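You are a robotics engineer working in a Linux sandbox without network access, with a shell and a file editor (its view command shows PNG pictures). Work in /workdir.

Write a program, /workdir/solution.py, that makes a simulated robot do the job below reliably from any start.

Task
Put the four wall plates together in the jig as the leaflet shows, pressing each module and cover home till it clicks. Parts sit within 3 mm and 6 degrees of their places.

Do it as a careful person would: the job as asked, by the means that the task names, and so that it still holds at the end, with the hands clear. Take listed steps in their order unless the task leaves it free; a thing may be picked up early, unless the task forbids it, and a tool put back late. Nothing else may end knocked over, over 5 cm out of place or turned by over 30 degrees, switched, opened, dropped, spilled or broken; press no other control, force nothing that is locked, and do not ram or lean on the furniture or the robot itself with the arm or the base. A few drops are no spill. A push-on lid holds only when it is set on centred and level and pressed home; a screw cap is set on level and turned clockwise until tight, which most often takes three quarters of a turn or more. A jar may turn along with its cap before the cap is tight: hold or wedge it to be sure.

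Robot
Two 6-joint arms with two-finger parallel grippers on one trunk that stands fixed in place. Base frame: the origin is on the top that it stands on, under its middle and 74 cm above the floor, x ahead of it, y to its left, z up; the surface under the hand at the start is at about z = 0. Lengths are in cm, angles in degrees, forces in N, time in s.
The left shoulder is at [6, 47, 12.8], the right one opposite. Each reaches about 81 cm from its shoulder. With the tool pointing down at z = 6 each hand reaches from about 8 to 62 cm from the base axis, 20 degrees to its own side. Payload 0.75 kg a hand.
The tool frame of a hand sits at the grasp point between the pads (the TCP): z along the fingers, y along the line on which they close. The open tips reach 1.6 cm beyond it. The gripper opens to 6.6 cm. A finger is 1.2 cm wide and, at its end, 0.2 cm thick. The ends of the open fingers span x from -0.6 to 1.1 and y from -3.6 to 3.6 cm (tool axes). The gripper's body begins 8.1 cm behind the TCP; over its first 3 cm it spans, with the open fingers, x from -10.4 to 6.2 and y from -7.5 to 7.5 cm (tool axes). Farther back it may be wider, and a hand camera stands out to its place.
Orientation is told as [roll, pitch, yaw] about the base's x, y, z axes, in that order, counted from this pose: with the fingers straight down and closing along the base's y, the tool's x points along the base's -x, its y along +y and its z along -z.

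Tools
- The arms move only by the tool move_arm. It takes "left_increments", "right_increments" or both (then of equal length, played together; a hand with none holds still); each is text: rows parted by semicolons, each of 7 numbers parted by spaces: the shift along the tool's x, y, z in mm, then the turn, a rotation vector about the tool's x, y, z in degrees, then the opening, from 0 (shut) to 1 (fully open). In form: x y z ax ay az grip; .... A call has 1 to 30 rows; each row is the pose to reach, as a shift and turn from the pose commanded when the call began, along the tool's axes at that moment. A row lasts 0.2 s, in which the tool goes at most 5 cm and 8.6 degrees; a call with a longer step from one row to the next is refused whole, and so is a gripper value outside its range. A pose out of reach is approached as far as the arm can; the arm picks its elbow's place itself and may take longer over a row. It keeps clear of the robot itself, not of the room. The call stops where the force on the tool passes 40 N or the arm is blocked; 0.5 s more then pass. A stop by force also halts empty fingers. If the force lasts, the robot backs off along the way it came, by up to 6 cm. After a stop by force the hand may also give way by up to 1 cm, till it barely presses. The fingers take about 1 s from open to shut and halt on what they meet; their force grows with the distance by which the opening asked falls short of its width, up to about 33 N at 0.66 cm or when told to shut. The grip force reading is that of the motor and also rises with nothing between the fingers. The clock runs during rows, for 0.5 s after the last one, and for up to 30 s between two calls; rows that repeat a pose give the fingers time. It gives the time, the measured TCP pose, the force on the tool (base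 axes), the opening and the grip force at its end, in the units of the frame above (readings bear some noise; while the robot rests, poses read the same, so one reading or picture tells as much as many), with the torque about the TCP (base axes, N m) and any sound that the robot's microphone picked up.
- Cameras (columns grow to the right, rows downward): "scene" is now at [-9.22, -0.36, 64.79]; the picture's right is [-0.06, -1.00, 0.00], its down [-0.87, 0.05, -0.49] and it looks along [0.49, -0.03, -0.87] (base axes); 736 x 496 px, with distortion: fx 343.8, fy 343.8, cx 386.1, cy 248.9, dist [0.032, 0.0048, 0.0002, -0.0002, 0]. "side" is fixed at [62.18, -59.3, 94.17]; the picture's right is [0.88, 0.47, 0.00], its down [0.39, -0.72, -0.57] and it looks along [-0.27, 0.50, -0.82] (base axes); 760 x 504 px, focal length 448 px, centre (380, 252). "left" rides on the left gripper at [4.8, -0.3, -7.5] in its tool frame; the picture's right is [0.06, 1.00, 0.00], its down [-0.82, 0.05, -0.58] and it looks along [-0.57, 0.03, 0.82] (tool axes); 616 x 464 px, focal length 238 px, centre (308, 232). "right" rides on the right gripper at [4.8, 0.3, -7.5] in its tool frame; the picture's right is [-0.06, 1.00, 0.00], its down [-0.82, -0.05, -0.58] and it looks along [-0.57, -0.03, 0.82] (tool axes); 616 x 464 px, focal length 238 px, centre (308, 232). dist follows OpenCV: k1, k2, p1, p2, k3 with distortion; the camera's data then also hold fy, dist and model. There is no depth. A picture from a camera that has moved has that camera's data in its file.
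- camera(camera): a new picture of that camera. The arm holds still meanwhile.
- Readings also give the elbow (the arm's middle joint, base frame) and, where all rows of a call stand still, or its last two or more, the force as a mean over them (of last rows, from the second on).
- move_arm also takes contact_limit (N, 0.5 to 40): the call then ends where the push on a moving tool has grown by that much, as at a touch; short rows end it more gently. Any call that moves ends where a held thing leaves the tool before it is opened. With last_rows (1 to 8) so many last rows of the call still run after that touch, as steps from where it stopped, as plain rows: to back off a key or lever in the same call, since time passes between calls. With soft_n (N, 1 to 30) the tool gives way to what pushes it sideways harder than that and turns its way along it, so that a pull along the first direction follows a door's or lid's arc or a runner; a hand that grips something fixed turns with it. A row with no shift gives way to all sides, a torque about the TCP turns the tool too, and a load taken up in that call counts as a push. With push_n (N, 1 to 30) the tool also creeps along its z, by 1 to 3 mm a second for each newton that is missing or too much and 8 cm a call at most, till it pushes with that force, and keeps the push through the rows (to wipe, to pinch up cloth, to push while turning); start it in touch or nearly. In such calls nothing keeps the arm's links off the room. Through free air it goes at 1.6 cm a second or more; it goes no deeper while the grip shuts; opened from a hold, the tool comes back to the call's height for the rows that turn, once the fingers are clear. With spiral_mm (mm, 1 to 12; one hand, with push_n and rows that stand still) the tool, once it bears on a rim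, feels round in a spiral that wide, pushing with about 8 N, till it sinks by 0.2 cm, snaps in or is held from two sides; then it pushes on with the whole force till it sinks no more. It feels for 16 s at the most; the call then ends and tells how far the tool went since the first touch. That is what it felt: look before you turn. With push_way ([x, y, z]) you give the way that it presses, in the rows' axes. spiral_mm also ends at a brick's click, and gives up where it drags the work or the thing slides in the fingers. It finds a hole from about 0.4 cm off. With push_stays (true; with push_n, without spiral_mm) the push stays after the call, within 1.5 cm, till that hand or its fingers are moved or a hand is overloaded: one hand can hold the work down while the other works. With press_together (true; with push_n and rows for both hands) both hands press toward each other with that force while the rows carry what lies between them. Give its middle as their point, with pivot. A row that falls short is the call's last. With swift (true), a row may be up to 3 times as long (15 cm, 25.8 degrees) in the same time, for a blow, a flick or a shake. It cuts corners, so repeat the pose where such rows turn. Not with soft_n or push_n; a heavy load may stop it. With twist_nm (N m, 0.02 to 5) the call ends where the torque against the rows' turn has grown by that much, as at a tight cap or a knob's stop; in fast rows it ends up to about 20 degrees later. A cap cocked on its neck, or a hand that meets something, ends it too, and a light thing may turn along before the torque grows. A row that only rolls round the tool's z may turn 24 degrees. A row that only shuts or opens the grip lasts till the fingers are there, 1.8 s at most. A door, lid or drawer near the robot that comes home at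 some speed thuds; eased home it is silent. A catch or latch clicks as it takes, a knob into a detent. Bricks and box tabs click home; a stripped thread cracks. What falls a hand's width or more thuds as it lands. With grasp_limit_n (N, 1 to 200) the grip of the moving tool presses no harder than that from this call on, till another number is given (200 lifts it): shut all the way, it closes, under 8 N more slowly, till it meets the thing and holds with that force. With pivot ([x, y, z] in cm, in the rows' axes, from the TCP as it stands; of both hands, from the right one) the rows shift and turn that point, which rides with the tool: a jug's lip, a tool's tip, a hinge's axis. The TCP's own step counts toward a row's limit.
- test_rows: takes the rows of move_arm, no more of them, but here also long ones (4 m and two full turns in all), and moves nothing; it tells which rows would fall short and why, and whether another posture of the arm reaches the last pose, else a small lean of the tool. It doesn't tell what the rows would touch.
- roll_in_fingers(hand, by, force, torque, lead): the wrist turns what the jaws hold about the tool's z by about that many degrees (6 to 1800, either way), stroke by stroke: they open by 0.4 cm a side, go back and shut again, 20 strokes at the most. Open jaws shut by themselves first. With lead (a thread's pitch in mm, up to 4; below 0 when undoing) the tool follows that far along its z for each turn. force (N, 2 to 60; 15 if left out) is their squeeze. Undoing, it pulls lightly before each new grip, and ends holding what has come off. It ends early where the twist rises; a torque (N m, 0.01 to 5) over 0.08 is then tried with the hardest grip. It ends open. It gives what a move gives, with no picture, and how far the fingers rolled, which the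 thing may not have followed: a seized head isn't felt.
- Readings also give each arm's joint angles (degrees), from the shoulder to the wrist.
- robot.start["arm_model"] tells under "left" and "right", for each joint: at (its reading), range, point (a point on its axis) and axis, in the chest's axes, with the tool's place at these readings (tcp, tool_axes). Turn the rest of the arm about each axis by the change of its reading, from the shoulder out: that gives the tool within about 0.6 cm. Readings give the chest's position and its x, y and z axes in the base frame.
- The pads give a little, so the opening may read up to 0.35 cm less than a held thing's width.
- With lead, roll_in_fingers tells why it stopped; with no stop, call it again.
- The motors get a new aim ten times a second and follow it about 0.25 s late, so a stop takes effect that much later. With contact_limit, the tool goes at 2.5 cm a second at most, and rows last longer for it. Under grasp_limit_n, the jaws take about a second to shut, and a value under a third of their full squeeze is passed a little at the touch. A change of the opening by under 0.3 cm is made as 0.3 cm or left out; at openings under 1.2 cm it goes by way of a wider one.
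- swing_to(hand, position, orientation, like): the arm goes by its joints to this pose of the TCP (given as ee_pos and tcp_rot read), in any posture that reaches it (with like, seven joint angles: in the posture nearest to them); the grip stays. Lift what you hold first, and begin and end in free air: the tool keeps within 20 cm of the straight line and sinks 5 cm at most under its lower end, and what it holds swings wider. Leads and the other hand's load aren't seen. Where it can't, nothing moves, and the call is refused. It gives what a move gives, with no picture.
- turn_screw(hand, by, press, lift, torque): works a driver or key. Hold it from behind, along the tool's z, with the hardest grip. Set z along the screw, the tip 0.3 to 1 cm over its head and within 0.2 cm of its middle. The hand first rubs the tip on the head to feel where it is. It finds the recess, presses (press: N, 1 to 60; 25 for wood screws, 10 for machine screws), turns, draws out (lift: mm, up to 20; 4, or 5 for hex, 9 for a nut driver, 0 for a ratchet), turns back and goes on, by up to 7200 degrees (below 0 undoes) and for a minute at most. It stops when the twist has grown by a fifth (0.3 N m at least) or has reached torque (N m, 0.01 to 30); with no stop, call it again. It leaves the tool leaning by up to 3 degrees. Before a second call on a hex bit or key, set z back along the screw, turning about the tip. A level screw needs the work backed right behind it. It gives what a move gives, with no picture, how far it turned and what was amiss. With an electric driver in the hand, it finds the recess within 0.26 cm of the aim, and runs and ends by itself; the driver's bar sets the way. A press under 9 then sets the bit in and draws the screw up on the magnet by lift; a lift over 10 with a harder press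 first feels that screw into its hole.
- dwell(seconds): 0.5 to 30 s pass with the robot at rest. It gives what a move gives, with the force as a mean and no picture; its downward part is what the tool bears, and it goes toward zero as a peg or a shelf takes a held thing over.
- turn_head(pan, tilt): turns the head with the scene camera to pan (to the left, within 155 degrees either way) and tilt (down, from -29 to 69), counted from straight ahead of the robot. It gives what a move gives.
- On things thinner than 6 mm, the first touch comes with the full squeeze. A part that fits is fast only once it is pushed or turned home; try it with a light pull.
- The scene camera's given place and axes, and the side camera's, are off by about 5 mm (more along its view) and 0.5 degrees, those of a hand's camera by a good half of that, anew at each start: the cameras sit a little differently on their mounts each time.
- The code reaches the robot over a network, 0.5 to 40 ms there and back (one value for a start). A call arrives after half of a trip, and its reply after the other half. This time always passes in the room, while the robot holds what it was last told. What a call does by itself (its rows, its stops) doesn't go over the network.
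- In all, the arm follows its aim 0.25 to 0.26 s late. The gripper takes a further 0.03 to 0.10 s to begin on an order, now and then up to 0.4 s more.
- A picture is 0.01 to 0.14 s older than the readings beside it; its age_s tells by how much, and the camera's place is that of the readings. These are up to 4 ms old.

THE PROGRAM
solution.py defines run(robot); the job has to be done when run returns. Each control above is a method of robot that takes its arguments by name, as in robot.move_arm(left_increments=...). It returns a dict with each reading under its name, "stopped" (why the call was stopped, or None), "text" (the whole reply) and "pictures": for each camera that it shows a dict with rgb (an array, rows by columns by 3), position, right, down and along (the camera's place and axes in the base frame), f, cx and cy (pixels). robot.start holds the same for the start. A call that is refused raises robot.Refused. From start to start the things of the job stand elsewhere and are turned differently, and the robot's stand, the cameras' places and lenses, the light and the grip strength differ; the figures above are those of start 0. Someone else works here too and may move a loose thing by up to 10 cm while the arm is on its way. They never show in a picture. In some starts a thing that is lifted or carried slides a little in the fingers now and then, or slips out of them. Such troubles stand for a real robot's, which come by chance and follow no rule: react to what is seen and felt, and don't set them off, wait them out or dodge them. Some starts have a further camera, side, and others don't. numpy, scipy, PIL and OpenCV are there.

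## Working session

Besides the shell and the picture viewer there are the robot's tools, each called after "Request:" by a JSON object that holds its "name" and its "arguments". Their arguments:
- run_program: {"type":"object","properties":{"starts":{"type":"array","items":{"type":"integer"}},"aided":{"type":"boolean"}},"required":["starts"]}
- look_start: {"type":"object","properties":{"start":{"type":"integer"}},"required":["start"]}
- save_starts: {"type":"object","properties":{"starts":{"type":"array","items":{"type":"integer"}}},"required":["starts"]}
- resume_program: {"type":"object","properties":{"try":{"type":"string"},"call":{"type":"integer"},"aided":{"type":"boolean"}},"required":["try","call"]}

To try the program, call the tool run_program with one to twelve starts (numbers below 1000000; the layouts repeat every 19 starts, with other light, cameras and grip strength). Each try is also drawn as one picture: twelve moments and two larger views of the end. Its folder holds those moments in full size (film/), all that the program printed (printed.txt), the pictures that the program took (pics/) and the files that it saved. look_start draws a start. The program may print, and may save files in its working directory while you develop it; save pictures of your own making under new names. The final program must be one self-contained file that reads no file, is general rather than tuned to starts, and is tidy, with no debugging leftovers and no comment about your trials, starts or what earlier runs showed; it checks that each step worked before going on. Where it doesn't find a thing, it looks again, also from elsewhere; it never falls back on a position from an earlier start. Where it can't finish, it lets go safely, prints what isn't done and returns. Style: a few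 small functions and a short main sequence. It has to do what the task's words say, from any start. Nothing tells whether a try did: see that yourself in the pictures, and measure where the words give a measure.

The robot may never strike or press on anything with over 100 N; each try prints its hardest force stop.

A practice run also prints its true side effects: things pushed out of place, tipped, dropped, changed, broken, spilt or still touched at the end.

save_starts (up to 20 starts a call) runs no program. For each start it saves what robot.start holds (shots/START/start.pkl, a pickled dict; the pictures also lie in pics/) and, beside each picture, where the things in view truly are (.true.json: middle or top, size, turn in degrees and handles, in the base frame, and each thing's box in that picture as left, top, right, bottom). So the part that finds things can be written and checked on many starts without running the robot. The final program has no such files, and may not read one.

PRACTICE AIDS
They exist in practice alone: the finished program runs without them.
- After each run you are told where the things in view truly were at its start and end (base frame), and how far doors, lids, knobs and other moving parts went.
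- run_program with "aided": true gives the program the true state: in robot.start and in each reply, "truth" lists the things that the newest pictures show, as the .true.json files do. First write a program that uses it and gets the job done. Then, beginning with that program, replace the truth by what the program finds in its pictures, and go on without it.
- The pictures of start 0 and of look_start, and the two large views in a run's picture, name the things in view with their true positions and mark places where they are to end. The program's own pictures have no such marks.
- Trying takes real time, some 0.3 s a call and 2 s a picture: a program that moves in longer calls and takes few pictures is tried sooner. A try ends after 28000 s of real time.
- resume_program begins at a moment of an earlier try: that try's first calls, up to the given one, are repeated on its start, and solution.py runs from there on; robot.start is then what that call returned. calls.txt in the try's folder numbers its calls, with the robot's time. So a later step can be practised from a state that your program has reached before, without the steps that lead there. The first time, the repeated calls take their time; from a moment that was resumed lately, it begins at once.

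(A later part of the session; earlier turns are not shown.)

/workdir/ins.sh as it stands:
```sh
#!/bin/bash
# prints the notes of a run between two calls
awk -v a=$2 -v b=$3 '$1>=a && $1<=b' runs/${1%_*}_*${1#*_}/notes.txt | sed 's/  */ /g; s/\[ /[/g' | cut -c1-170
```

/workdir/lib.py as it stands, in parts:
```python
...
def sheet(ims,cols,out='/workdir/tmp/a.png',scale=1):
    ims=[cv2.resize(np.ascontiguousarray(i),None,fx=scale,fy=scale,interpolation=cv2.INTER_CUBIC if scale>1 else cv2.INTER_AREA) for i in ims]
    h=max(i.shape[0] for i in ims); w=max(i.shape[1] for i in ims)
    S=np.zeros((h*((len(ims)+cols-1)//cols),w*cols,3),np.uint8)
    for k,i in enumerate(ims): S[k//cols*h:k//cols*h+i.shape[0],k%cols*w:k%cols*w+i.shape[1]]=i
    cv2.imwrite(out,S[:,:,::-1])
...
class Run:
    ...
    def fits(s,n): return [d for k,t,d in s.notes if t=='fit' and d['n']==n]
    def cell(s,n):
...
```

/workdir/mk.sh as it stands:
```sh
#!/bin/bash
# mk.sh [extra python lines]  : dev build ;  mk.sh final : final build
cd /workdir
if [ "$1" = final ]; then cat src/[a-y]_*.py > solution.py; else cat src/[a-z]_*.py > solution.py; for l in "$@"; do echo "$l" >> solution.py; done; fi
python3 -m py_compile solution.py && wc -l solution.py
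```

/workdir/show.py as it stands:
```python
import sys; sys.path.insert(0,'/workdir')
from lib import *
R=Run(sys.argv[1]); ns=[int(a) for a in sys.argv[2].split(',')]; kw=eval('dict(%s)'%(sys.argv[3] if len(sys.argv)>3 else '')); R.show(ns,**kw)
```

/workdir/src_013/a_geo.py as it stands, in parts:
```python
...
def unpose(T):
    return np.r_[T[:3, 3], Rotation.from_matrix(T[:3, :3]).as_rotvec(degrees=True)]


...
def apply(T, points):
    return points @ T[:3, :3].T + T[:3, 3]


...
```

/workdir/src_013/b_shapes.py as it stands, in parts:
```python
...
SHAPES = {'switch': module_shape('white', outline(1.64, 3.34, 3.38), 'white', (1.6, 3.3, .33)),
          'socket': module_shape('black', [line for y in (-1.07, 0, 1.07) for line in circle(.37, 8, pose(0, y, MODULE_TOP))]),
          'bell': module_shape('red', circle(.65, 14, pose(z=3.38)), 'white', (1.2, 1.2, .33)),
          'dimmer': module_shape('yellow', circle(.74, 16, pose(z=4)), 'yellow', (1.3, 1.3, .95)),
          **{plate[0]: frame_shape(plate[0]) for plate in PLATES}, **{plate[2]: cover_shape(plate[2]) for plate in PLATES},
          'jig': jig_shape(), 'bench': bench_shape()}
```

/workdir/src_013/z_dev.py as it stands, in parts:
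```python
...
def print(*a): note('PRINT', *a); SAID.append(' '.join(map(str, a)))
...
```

View /workdir/tmp/a.png

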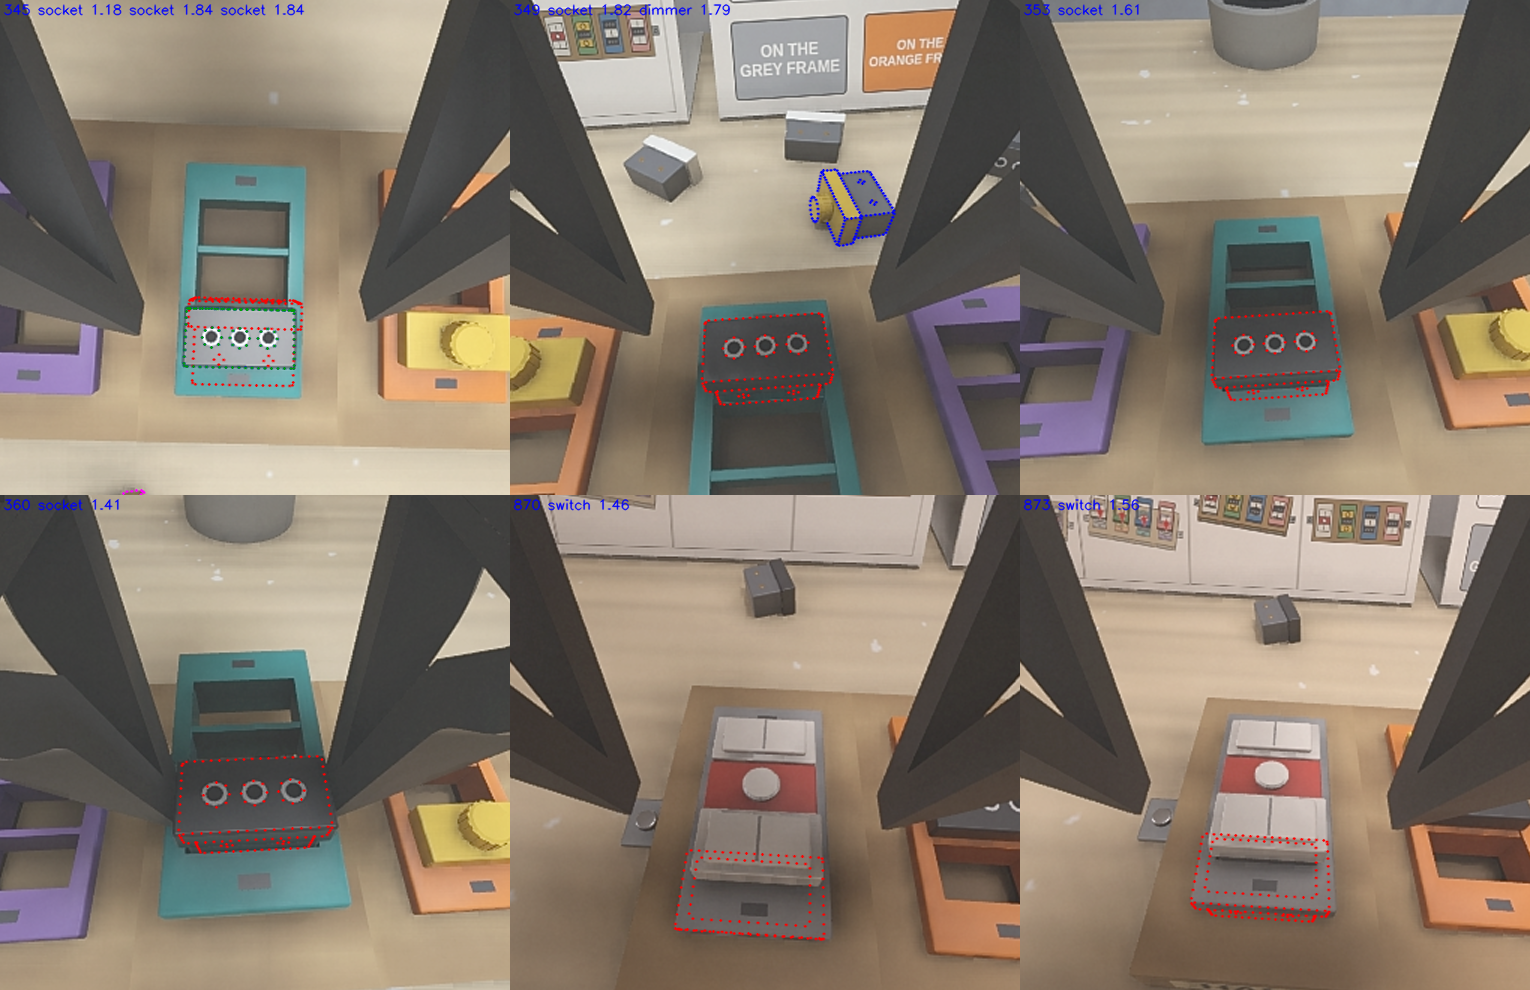

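```bash
cd /workdir && ./ins.sh 013_3819 785 830 && python3 show.py 013_3819 789,792,795,806,815,824 "cols=3,crop=(108,60,508,420),scale=1.25"
```

```text
785 slide right to [27.82 -14.66 7.36] miss [0.03 -0.06 0.02] F [-0.7, -0.4, -5.5]
785 ===== ('white', 0, 0)
786 travel right to [25.65 -48. 30.4 ] miss [0.05 -0.12 -0.02]
787 survey 4 loose 16 seated t 1354.8
788 plan white [46.21 -47.89 1.1 ] right cost 4.2 w 2 open 3.2 tilt 10 [43. 3.18 0. 0. 0. 90. ] ()
789 travel right to [41.71 -47.73 4.48] miss [-0.13 -0.12 -0.06]
790 done look_closely 
791 plan white [45.62 -48.32 1.35] right cost 0.0 w 6 open 6.6 tilt 31 [43. 5.68 0. -0. -0. -90. ] ()
792 travel right to [45.63 -48.26 4.99] miss [0.13 -0.11 -0.08]
793 done look_closely 
794 plan white [45.71 -48.29 1.39] right cost -2.0 w 6 open 6.6 tilt 30 [43. 5.68 0. -0. -0. -90. ] ()
794 done approach 
795 slide right to [45.72 -48.22 3.54] miss [0.14 -0.16 -0.01] F [3.3, 0.0, 2.6]
796 slide right to [45.72 -48.22 3.54] miss [0.01 -0.12 -0.01] F [-11.5, 1.6, -1.0]
797 slide right to [45.72 -48.22 1.05] miss [0.1 0.23 -0.13] F [7.8, -1.4, 7.7]
798 slide right to [45.72 -48.22 1.05] miss [0.1 0.22 -0.13] F [4.0, -3.1, 6.8]
799 slide right to [45.72 -48.22 1.05] miss [0.1 0.22 -0.13] F [4.6, -2.3, 7.4]
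800 width 0.0 -> 0.4
800 SETBACK in take the fingers missed the white
800 PRINT Trying again: the fingers missed the white.
800 done free_hand 
801 width 1.4 -> 1.37
802 slide right to [45.6 -48.06 4.97] miss [-0. -0.08 -0.04] F [-0.6, -0.4, -5.7]
802 done free_hand 
803 travel right to [25.65 -48. 30.4 ] miss [0.01 0.09 -0.17]
804 survey 3 loose 16 seated t 1382.6
805 plan white [30.17 10.93 3.5 ] left cost 0.5 w 6 open 6.6 tilt 0 final ()
806 travel left to [30.17 10.93 6.6 ] miss [-0.2 -0.14 -0.08]
807 hunt 1 [30.62 11.49 3.32 0.51 0.01 -0.49] grade 0.39
807 hunt 17 [28.17 10.4 7.12 81.28 -5.64 5.97] grade 0.73
807 SETBACK in look_closely the white is not where it was
807 SETBACK in approach the white is not where it was
807 PRINT Trying again: the white is not where it was.
808 width 7.6 -> 6.59
809 slide left to [30.41 10.82 10.67] miss [-0.02 0.02 -0.05] F [0.4, -1.2, -4.6]
809 done free_hand 
809 done free_hand 
810 travel left to [25.65 48. 30.4 ] miss [0.19 0.1 -0.06]
811 survey 4 loose 16 seated t 1426.0
812 plan white [48.75 -47.97 1.2 ] right cost 4.6 w 2 open 3.2 tilt 30 [45.5 8.18 0. 0. 0. -45. ] ()
815 swing right to [53.25 -47.96 4.49] miss [-0.39 -0.13 -2. ]
815 travel right to [53.25 -47.96 4.49] miss [-0.39 -0.13 -2. ]
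816 hunt 1 [50.04 -48.12 3.06 2.2 -128.9 -124.6 ] grade 0.90
816 hunt 17 [49.91 -47.9 3.92 93.56 8.76 0.85] grade 0.88
816 SETBACK in look_closely the white is not where it was
816 SETBACK in approach the white is not where it was
816 PRINT Trying again: the white is not where it was.
816 done free_hand 
817 width 7.6 -> 6.59
818 slide right to [53.74 -47.8 10.54] miss [0.02 0.01 0.13] F [-0.2, -0.4, -4.6]
818 done free_hand 
820 travel right to [25.65 -48. 30.4 ] miss [0.16 -0.01 0.02]
821 survey 3 loose 16 seated t 1475.2
822 plan white [48.22 -47. 3.37] right cost 4.8 w 2 open 3.2 tilt 40 [45.5 10.68 0. 0. 0. 135. ] ()
823 travel right to [43.7 -46.94 9.27] miss [-0.01 0.09 -0.04]
824 hunt 1 [48.09 -46.81 2.92 89.12 -0.06 2.82] grade 1.40
824 hunt 17 [48.09 -46.81 2.92 89.12 -0.06 2.82] grade 1.40
824 done look_closely 
825 plan white [48.11 -47.41 2.93] right cost 3.9 w 2 open 3.2 tilt 40 [45.5 13.18 0. 0. 0. 135. ] ()
825 done approach 
826 slide right to [43.62 -47.55 6.89] miss [0.09 0.03 0.08] F [1.2, -1.0, 3.7]
827 STOPPED move_arm stopped in row 8 (right hand): the force on the tool passed its limit at 44 N (the readings are from after the stop); the commanded pose is now the m
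827 slide right to [43.62 -47.55 2.44] miss [-0.63 -0.19 -4.06] F [-2.7, -0.2, 2.2]
827 SETBACK in take the fingers did not get round the white
827 PRINT Trying again: the fingers did not get round the white.
827 done free_hand 
828 width 4.2 -> 4.21
829 slide right to [44.24 -47.39 10.49] miss [-0.17 0.17 -0.66] F [-0.2, 0.2, -4.5]
829 done free_hand 
```

View /workdir/tmp/a.png

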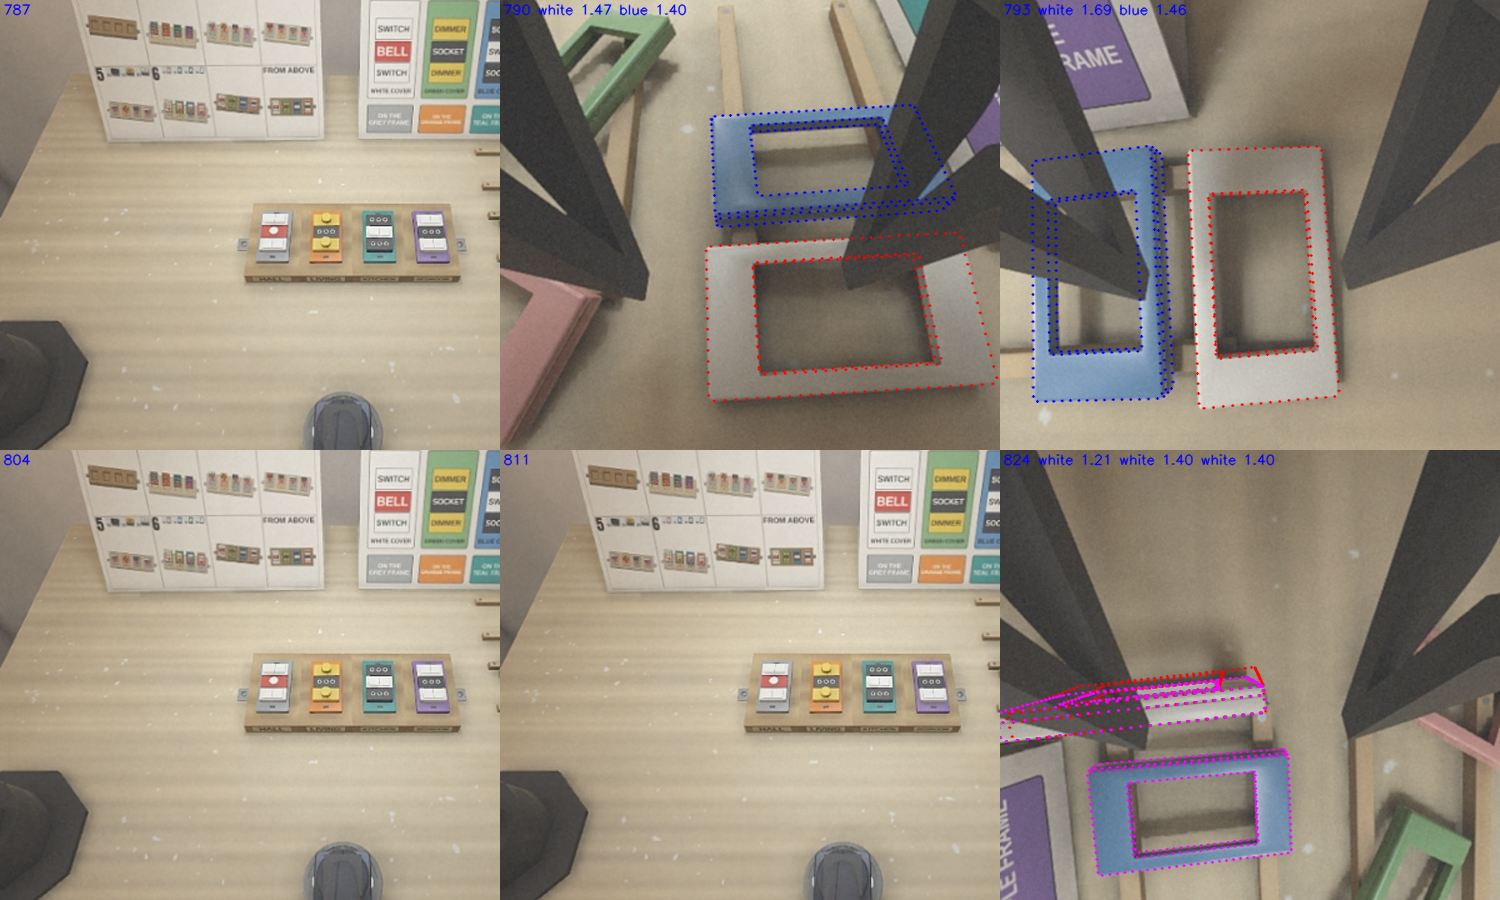

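```bash
cd /workdir && cat resume.py; ls runs | tail -30; head -5 runs/013_*3819/calls.txt | cut -c1-200; sed -n 792,802p runs/013_*3819/calls.txt | cut -c1-200; python3 - <<'E'
from lib import *
R=Run('013_3819')
for n in (790,793,824):
    for t in R.log[n-1][2].get('truth') or []:
        if 'white' in t['name'] or 'blue' in t['name']: print(n,t)
    for f in R.fits(n): print(f['name'],unpose(f['T']),apply(f['T'],SHAPES[f['name']].middle))
print(unpose(R.cell(793).jig))
E
```

```text
# resume.py RUN CALL [lines]: builds solution.py with the state of that checkpoint
import sys,pickle,base64,zlib,glob,subprocess
d=glob.glob('/workdir/runs/%s_*%s'%tuple(sys.argv[1].split('_')))[0]; notes,check=pickle.load(open(d+'/notes.pkl','rb'))
if len(sys.argv)<3: print([(n,t[6:]) for n,t,_ in notes if t.startswith('=====')]); sys.exit()
S=check[int(sys.argv[2])]
subprocess.run(['./mk.sh','STATE=%r'%base64.b64encode(zlib.compress(pickle.dumps(S)))]+sys.argv[3:])
011_start2116
011_start2117
011_start2119
011_start2121
011_start2123
011_start2125
012_start3041
012_start3042
012_start3043
012_start3046
012_start3047
012_start3049
012_start3051
012_start3052
012_start3053
012_start3055
012_start3057
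012_start3058
013_start3801
013_start3802
013_start3803
013_start3804
013_start3805
013_start3808
013_start3809
013_start3810
013_start3812
013_start3814
013_start3816
013_start3819
1 1.3 s swing_to
2 3.5 s swing_to
3 4.5 s turn_head
4 4.5 s camera
5 10.2 s swing_to
792 1366.4 s move_arm
793 1366.4 s camera
794 1368.4 s test_rows
795 1369.7 s move_arm
796 1370.8 s move_arm
797 1372.5 s move_arm
798 1373.6 s move_arm
799 1374.8 s move_arm
800 1376.5 s move_arm
801 1377.6 s move_arm
802 1379.1 s move_arm
790 {'name': 'white switch module', 'centre': [30.1, -5.8, 2.8], 'size': [4.2, 2.2, 3.4], 'yaw': -91.0, 'tilt': 0, 'foot_top_z': [1.1, 4.5]}
790 {'name': 'white switch module', 'centre': [27.8, 11.1, 2.8], 'size': [4.2, 2.2, 3.4], 'yaw': -90.0, 'tilt': 0, 'foot_top_z': [1.1, 4.5]}
790 {'name': 'white cover plate', 'centre': [45.9, -48.2, 1.3], 'size': [6.0, 11.0, 1.2], 'yaw': -91.0, 'tilt': 12, 'foot_top_z': [0.0, 2.7]}
790 {'name': 'white switch module', 'centre': [32.4, 11.1, 2.9], 'size': [4.2, 2.2, 3.4], 'yaw': -90.0, 'tilt': 0, 'foot_top_z': [1.2, 4.6]}
790 {'name': 'blue cover plate', 'centre': [46.5, -40.7, 1.8], 'size': [6.0, 11.0, 1.2], 'yaw': -90.0, 'tilt': 0, 'foot_top_z': [1.2, 2.4]}
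white [ 45.63 -48.22   0.76   9.44  -0.74  -1.92] [ 45.62 -48.32   1.35]
blue [ 46.18 -41.     1.38  -1.     0.64  -0.18] [ 46.19 -40.99   1.98]
793 {'name': 'white switch module', 'centre': [30.1, -5.8, 2.8], 'size': [4.2, 2.2, 3.4], 'yaw': -91.0, 'tilt': 0, 'foot_top_z': [1.1, 4.5]}
793 {'name': 'white switch module', 'centre': [27.8, 11.1, 2.8], 'size': [4.2, 2.2, 3.4], 'yaw': -90.0, 'tilt': 0, 'foot_top_z': [1.1, 4.5]}
793 {'name': 'white cover plate', 'centre': [45.9, -48.2, 1.3], 'size': [6.0, 11.0, 1.2], 'yaw': -91.0, 'tilt': 12, 'foot_top_z': [0.0, 2.7]}
793 {'name': 'white switch module', 'centre': [32.4, 11.1, 2.9], 'size': [4.2, 2.2, 3.4], 'yaw': -90.0, 'tilt': 0, 'foot_top_z': [1.2, 4.6]}
793 {'name': 'blue cover plate', 'centre': [46.5, -40.7, 1.8], 'size': [6.0, 11.0, 1.2], 'yaw': -90.0, 'tilt': 0, 'foot_top_z': [1.2, 2.4]}
white [ 45.73 -48.17   0.81  11.15  -2.11  -1.61] [ 45.71 -48.29   1.39]
blue [ 46.31 -40.88   1.37  -0.07  -0.02  -0.32] [ 46.31 -40.88   1.97]
824 {'name': 'white switch module', 'centre': [30.1, -5.8, 2.8], 'size': [4.2, 2.2, 3.4], 'yaw': -91.0, 'tilt': 0, 'foot_top_z': [1.1, 4.5]}
824 {'name': 'white switch module', 'centre': [27.8, 11.1, 2.8], 'size': [4.2, 2.2, 3.4], 'yaw': -90.0, 'tilt': 0, 'foot_top_z': [1.1, 4.5]}
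824 {'name': 'white cover plate', 'centre': [48.3, -47.3, 3.0], 'size': [6.0, 11.0, 1.2], 'yaw': 92.0, 'tilt': 90, 'foot_top_z': [0.0, 6.0]}
824 {'name': 'white switch module', 'centre': [32.4, 11.1, 2.9], 'size': [4.2, 2.2, 3.4], 'yaw': -90.0, 'tilt': 0, 'foot_top_z': [1.2, 4.6]}
824 {'name': 'blue cover plate', 'centre': [46.5, -40.7, 1.8], 'size': [6.0, 11.0, 1.2], 'yaw': -90.0, 'tilt': 0, 'foot_top_z': [1.2, 2.4]}
white [ 47.8  -47.06   2.81  83.81   5.79  -0.81] [ 47.84 -47.66   2.87]
white [ 48.08 -46.81   2.93  89.13   0.12   2.7 ] [ 48.1  -47.41   2.94]
white [ 48.09 -46.81   2.92  89.12  -0.06   2.82] [ 48.11 -47.41   2.93]
white [ 48.08 -46.81   2.93  89.13   0.12   2.7 ] [ 48.1  -47.41   2.94]
white [ 48.09 -46.81   2.92  89.12  -0.06   2.82] [ 48.11 -47.41   2.93]
blue [ 46.34 -40.87   1.39  -0.84   0.02  -0.44] [ 46.34 -40.87   1.99]
[30.12 -1.82  0.    0.    0.   -0.24]
```

```bash
cd /workdir && python3 - <<'E'
from lib import *
R=Run('013_3819')
print(sorted(R.check)[-3:])
calls=[(n,k) for n,k,r in R.log[785:799] if n not in('test_rows','camera')]
print(R.log[799][1])
src=f'''
CALLS={calls!r}
def run(robot):
    for i,(n,k) in enumerate(CALLS):
        r=getattr(robot,n)(**k)
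        if i>=len(CALLS)-4:
            print(i,r['right_ee_pos'],r['right_wrist_force']); r=robot.camera(camera='right')
            print([ (t['centre'],t['tilt']) for t in r.get('truth',[]) if 'white cover' in t['name']])
    for g in (.92,.86,.8,.7,.5,0):
        r=robot.move_arm(right_increments=f'0 0 0 0 0 0 {{g}};0 0 0 0 0 0 {{g}}'); print(g,r['right_width'],r['right_grasp_force'],r['right_ee_pos'],r['right_wrist_force'])
        r=robot.camera(camera='right'); print([ (t['centre'],t['tilt']) for t in r.get('truth',[]) if 'white cover' in t['name']])
'''
open('solution.py','w').write(src)
E
```

```text
[696, 743, 785]
{'right_increments': '0.000 0.000 0.000 0.000 0.000 0.000 0.000;0.000 0.000 0.000 0.000 0.000 0.000 0.000'}
```

Request:
{"name": "resume_program", "arguments": {"try": "013_start3819", "call": 785, "aided": true}}

```text
start 3819: the program ran to its end; ended at 1376 s after 24 calls; force stops 0; side effects: plate cover is still touched; picture: runs/014_start3819/film.png
truly, at the start (base frame, cm): grey module frame middle [27.1, 39.8, 1.0], turned 131.0 degrees; orange module frame middle [39.8, 28.4, 1.0], turned 176.0 degrees; teal module frame middle [28.2, 27.9, 1.0], turned -57.0 degrees; purple module frame middle [46.5, 37.7, 1.0], turned -88.0 degrees; white switch module middle [42.3, -10.0, 1.1], turned 72.0 degrees; red bell module middle [46.4, -20.4, 1.1], turned -168.0 degrees; white switch module middle [47.5, 26.1, 1.1], turned 1.0 degrees; white cover plate middle [45.9, -48.2, 1.3], turned -91.0 degrees; yellow dimmer module middle [14.1, 8.6, 1.1], turned -21.0 degrees; black socket module middle [47.5, 3.0, 1.1], turned -178.0 degrees; yellow dimmer module middle [47.4, -29.5, 1.1], turned -115.0 degrees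; green cover plate middle [33.5, -32.9, 1.5], turned 148.0 degrees; black socket module middle [43.5, 48.5, 1.1], turned 34.0 degrees; white switch module middle [46.0, 12.7, 1.1], turned -39.0 degrees; black socket module middle [36.9, 19.5, 1.1], turned -178.0 degrees; blue cover plate middle [46.5, -40.7, 1.8], turned -90.0 degrees
truly, at the end (base frame, cm): grey module frame middle [30.1, 11.2, 2.2], turned 90.0 degrees; orange module frame middle [30.1, 2.7, 2.2], turned 90.0 degrees; teal module frame middle [30.1, -5.8, 2.2], turned -90.0 degrees; purple module frame middle [30.0, -14.3, 2.2], turned 90.0 degrees; white switch module middle [30.1, -5.8, 2.8], turned -91.0 degrees; red bell module middle [30.1, 11.1, 2.9], turned 90.0 degrees; white switch module middle [27.8, 11.1, 2.8], turned -90.0 degrees; white cover plate middle [45.9, -48.3, 1.9], turned -91.0 degrees; yellow dimmer module middle [32.4, 2.7, 3.1], turned -90.0 degrees; black socket module middle [30.1, 2.8, 2.6], turned 90.0 degrees; yellow dimmer module middle [27.8, 2.7, 3.1], turned 90.0 degrees; green cover plate middle [33.5, -32.9, 1.5], turned 148.0 degrees; black socket module middle [27.8, -5.8, 2.7], turned 90.0 degrees; white switch module middle [32.4, 11.1, 2.9], turned -90.0 degrees; black socket module middle [30.0, -14.3, 2.7], turned 90.0 degrees; blue cover plate middle [46.5, -40.7, 1.8], turned -90.0 degrees
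4 [46.98, -48.19, 4.51] [-8.9, 2.4, 0.4]
[([45.9, -48.2, 1.3], 12)]
5 [46.89, -48.53, 2.12] [1.8, -0.4, 7.9]
[([45.9, -50.2, 3.1], 76)]
6 [46.89, -48.53, 2.12] [5.1, -2.6, 7.6]
[([45.9, -50.2, 3.1], 76)]
7 [46.89, -48.53, 2.12] [4.9, -2.2, 6.9]
[([45.9, -50.2, 3.1], 76)]
0.92 6.12 0.5 [46.88, -48.41, 2.07] [3.4, -1.8, 6.5]
[([45.9, -48.3, 1.9], 26)]
0.86 5.94 10.3 [46.87, -48.44, 2.05] [3.7, -2.2, 7.5]
[([45.9, -48.3, 1.9], 26)]
0.8 5.9 26.4 [46.87, -48.43, 2.05] [4.7, -2.2, 7.4]
[([45.9, -48.3, 1.9], 26)]
0.7 5.9 27.1 [46.86, -48.43, 2.05] [3.0, -2.3, 7.2]
[([45.9, -48.3, 1.9], 26)]
0.5 5.9 27.1 [46.86, -48.43, 2.05] [3.6, -1.7, 6.8]
[([45.9, -48.3, 1.9], 26)]
0 5.9 26.9 [46.86, -48.42, 2.05] [3.0, -2.7, 6.0]
[([45.9, -48.3, 1.9], 26)]
```

```bash
cd /workdir && python3 - <<'E'
from lib import *
fs=sorted(glob.glob('runs/014_start3819/pics/*right.png')); print(fs)
sheet([cv2.imread(f)[:,:,::-1][60:420,108:508][::-1,::-1] for f in fs[-10:][:2]+fs[-10:][4:6]],2,scale=1.5)
E
```

```text
['runs/014_start3819/pics/852_right.png', 'runs/014_start3819/pics/854_right.png', 'runs/014_start3819/pics/856_right.png', 'runs/014_start3819/pics/858_right.png', 'runs/014_start3819/pics/861_right.png', 'runs/014_start3819/pics/863_right.png', 'runs/014_start3819/pics/865_right.png', 'runs/014_start3819/pics/867_right.png', 'runs/014_start3819/pics/869_right.png', 'runs/014_start3819/pics/871_right.png']
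```

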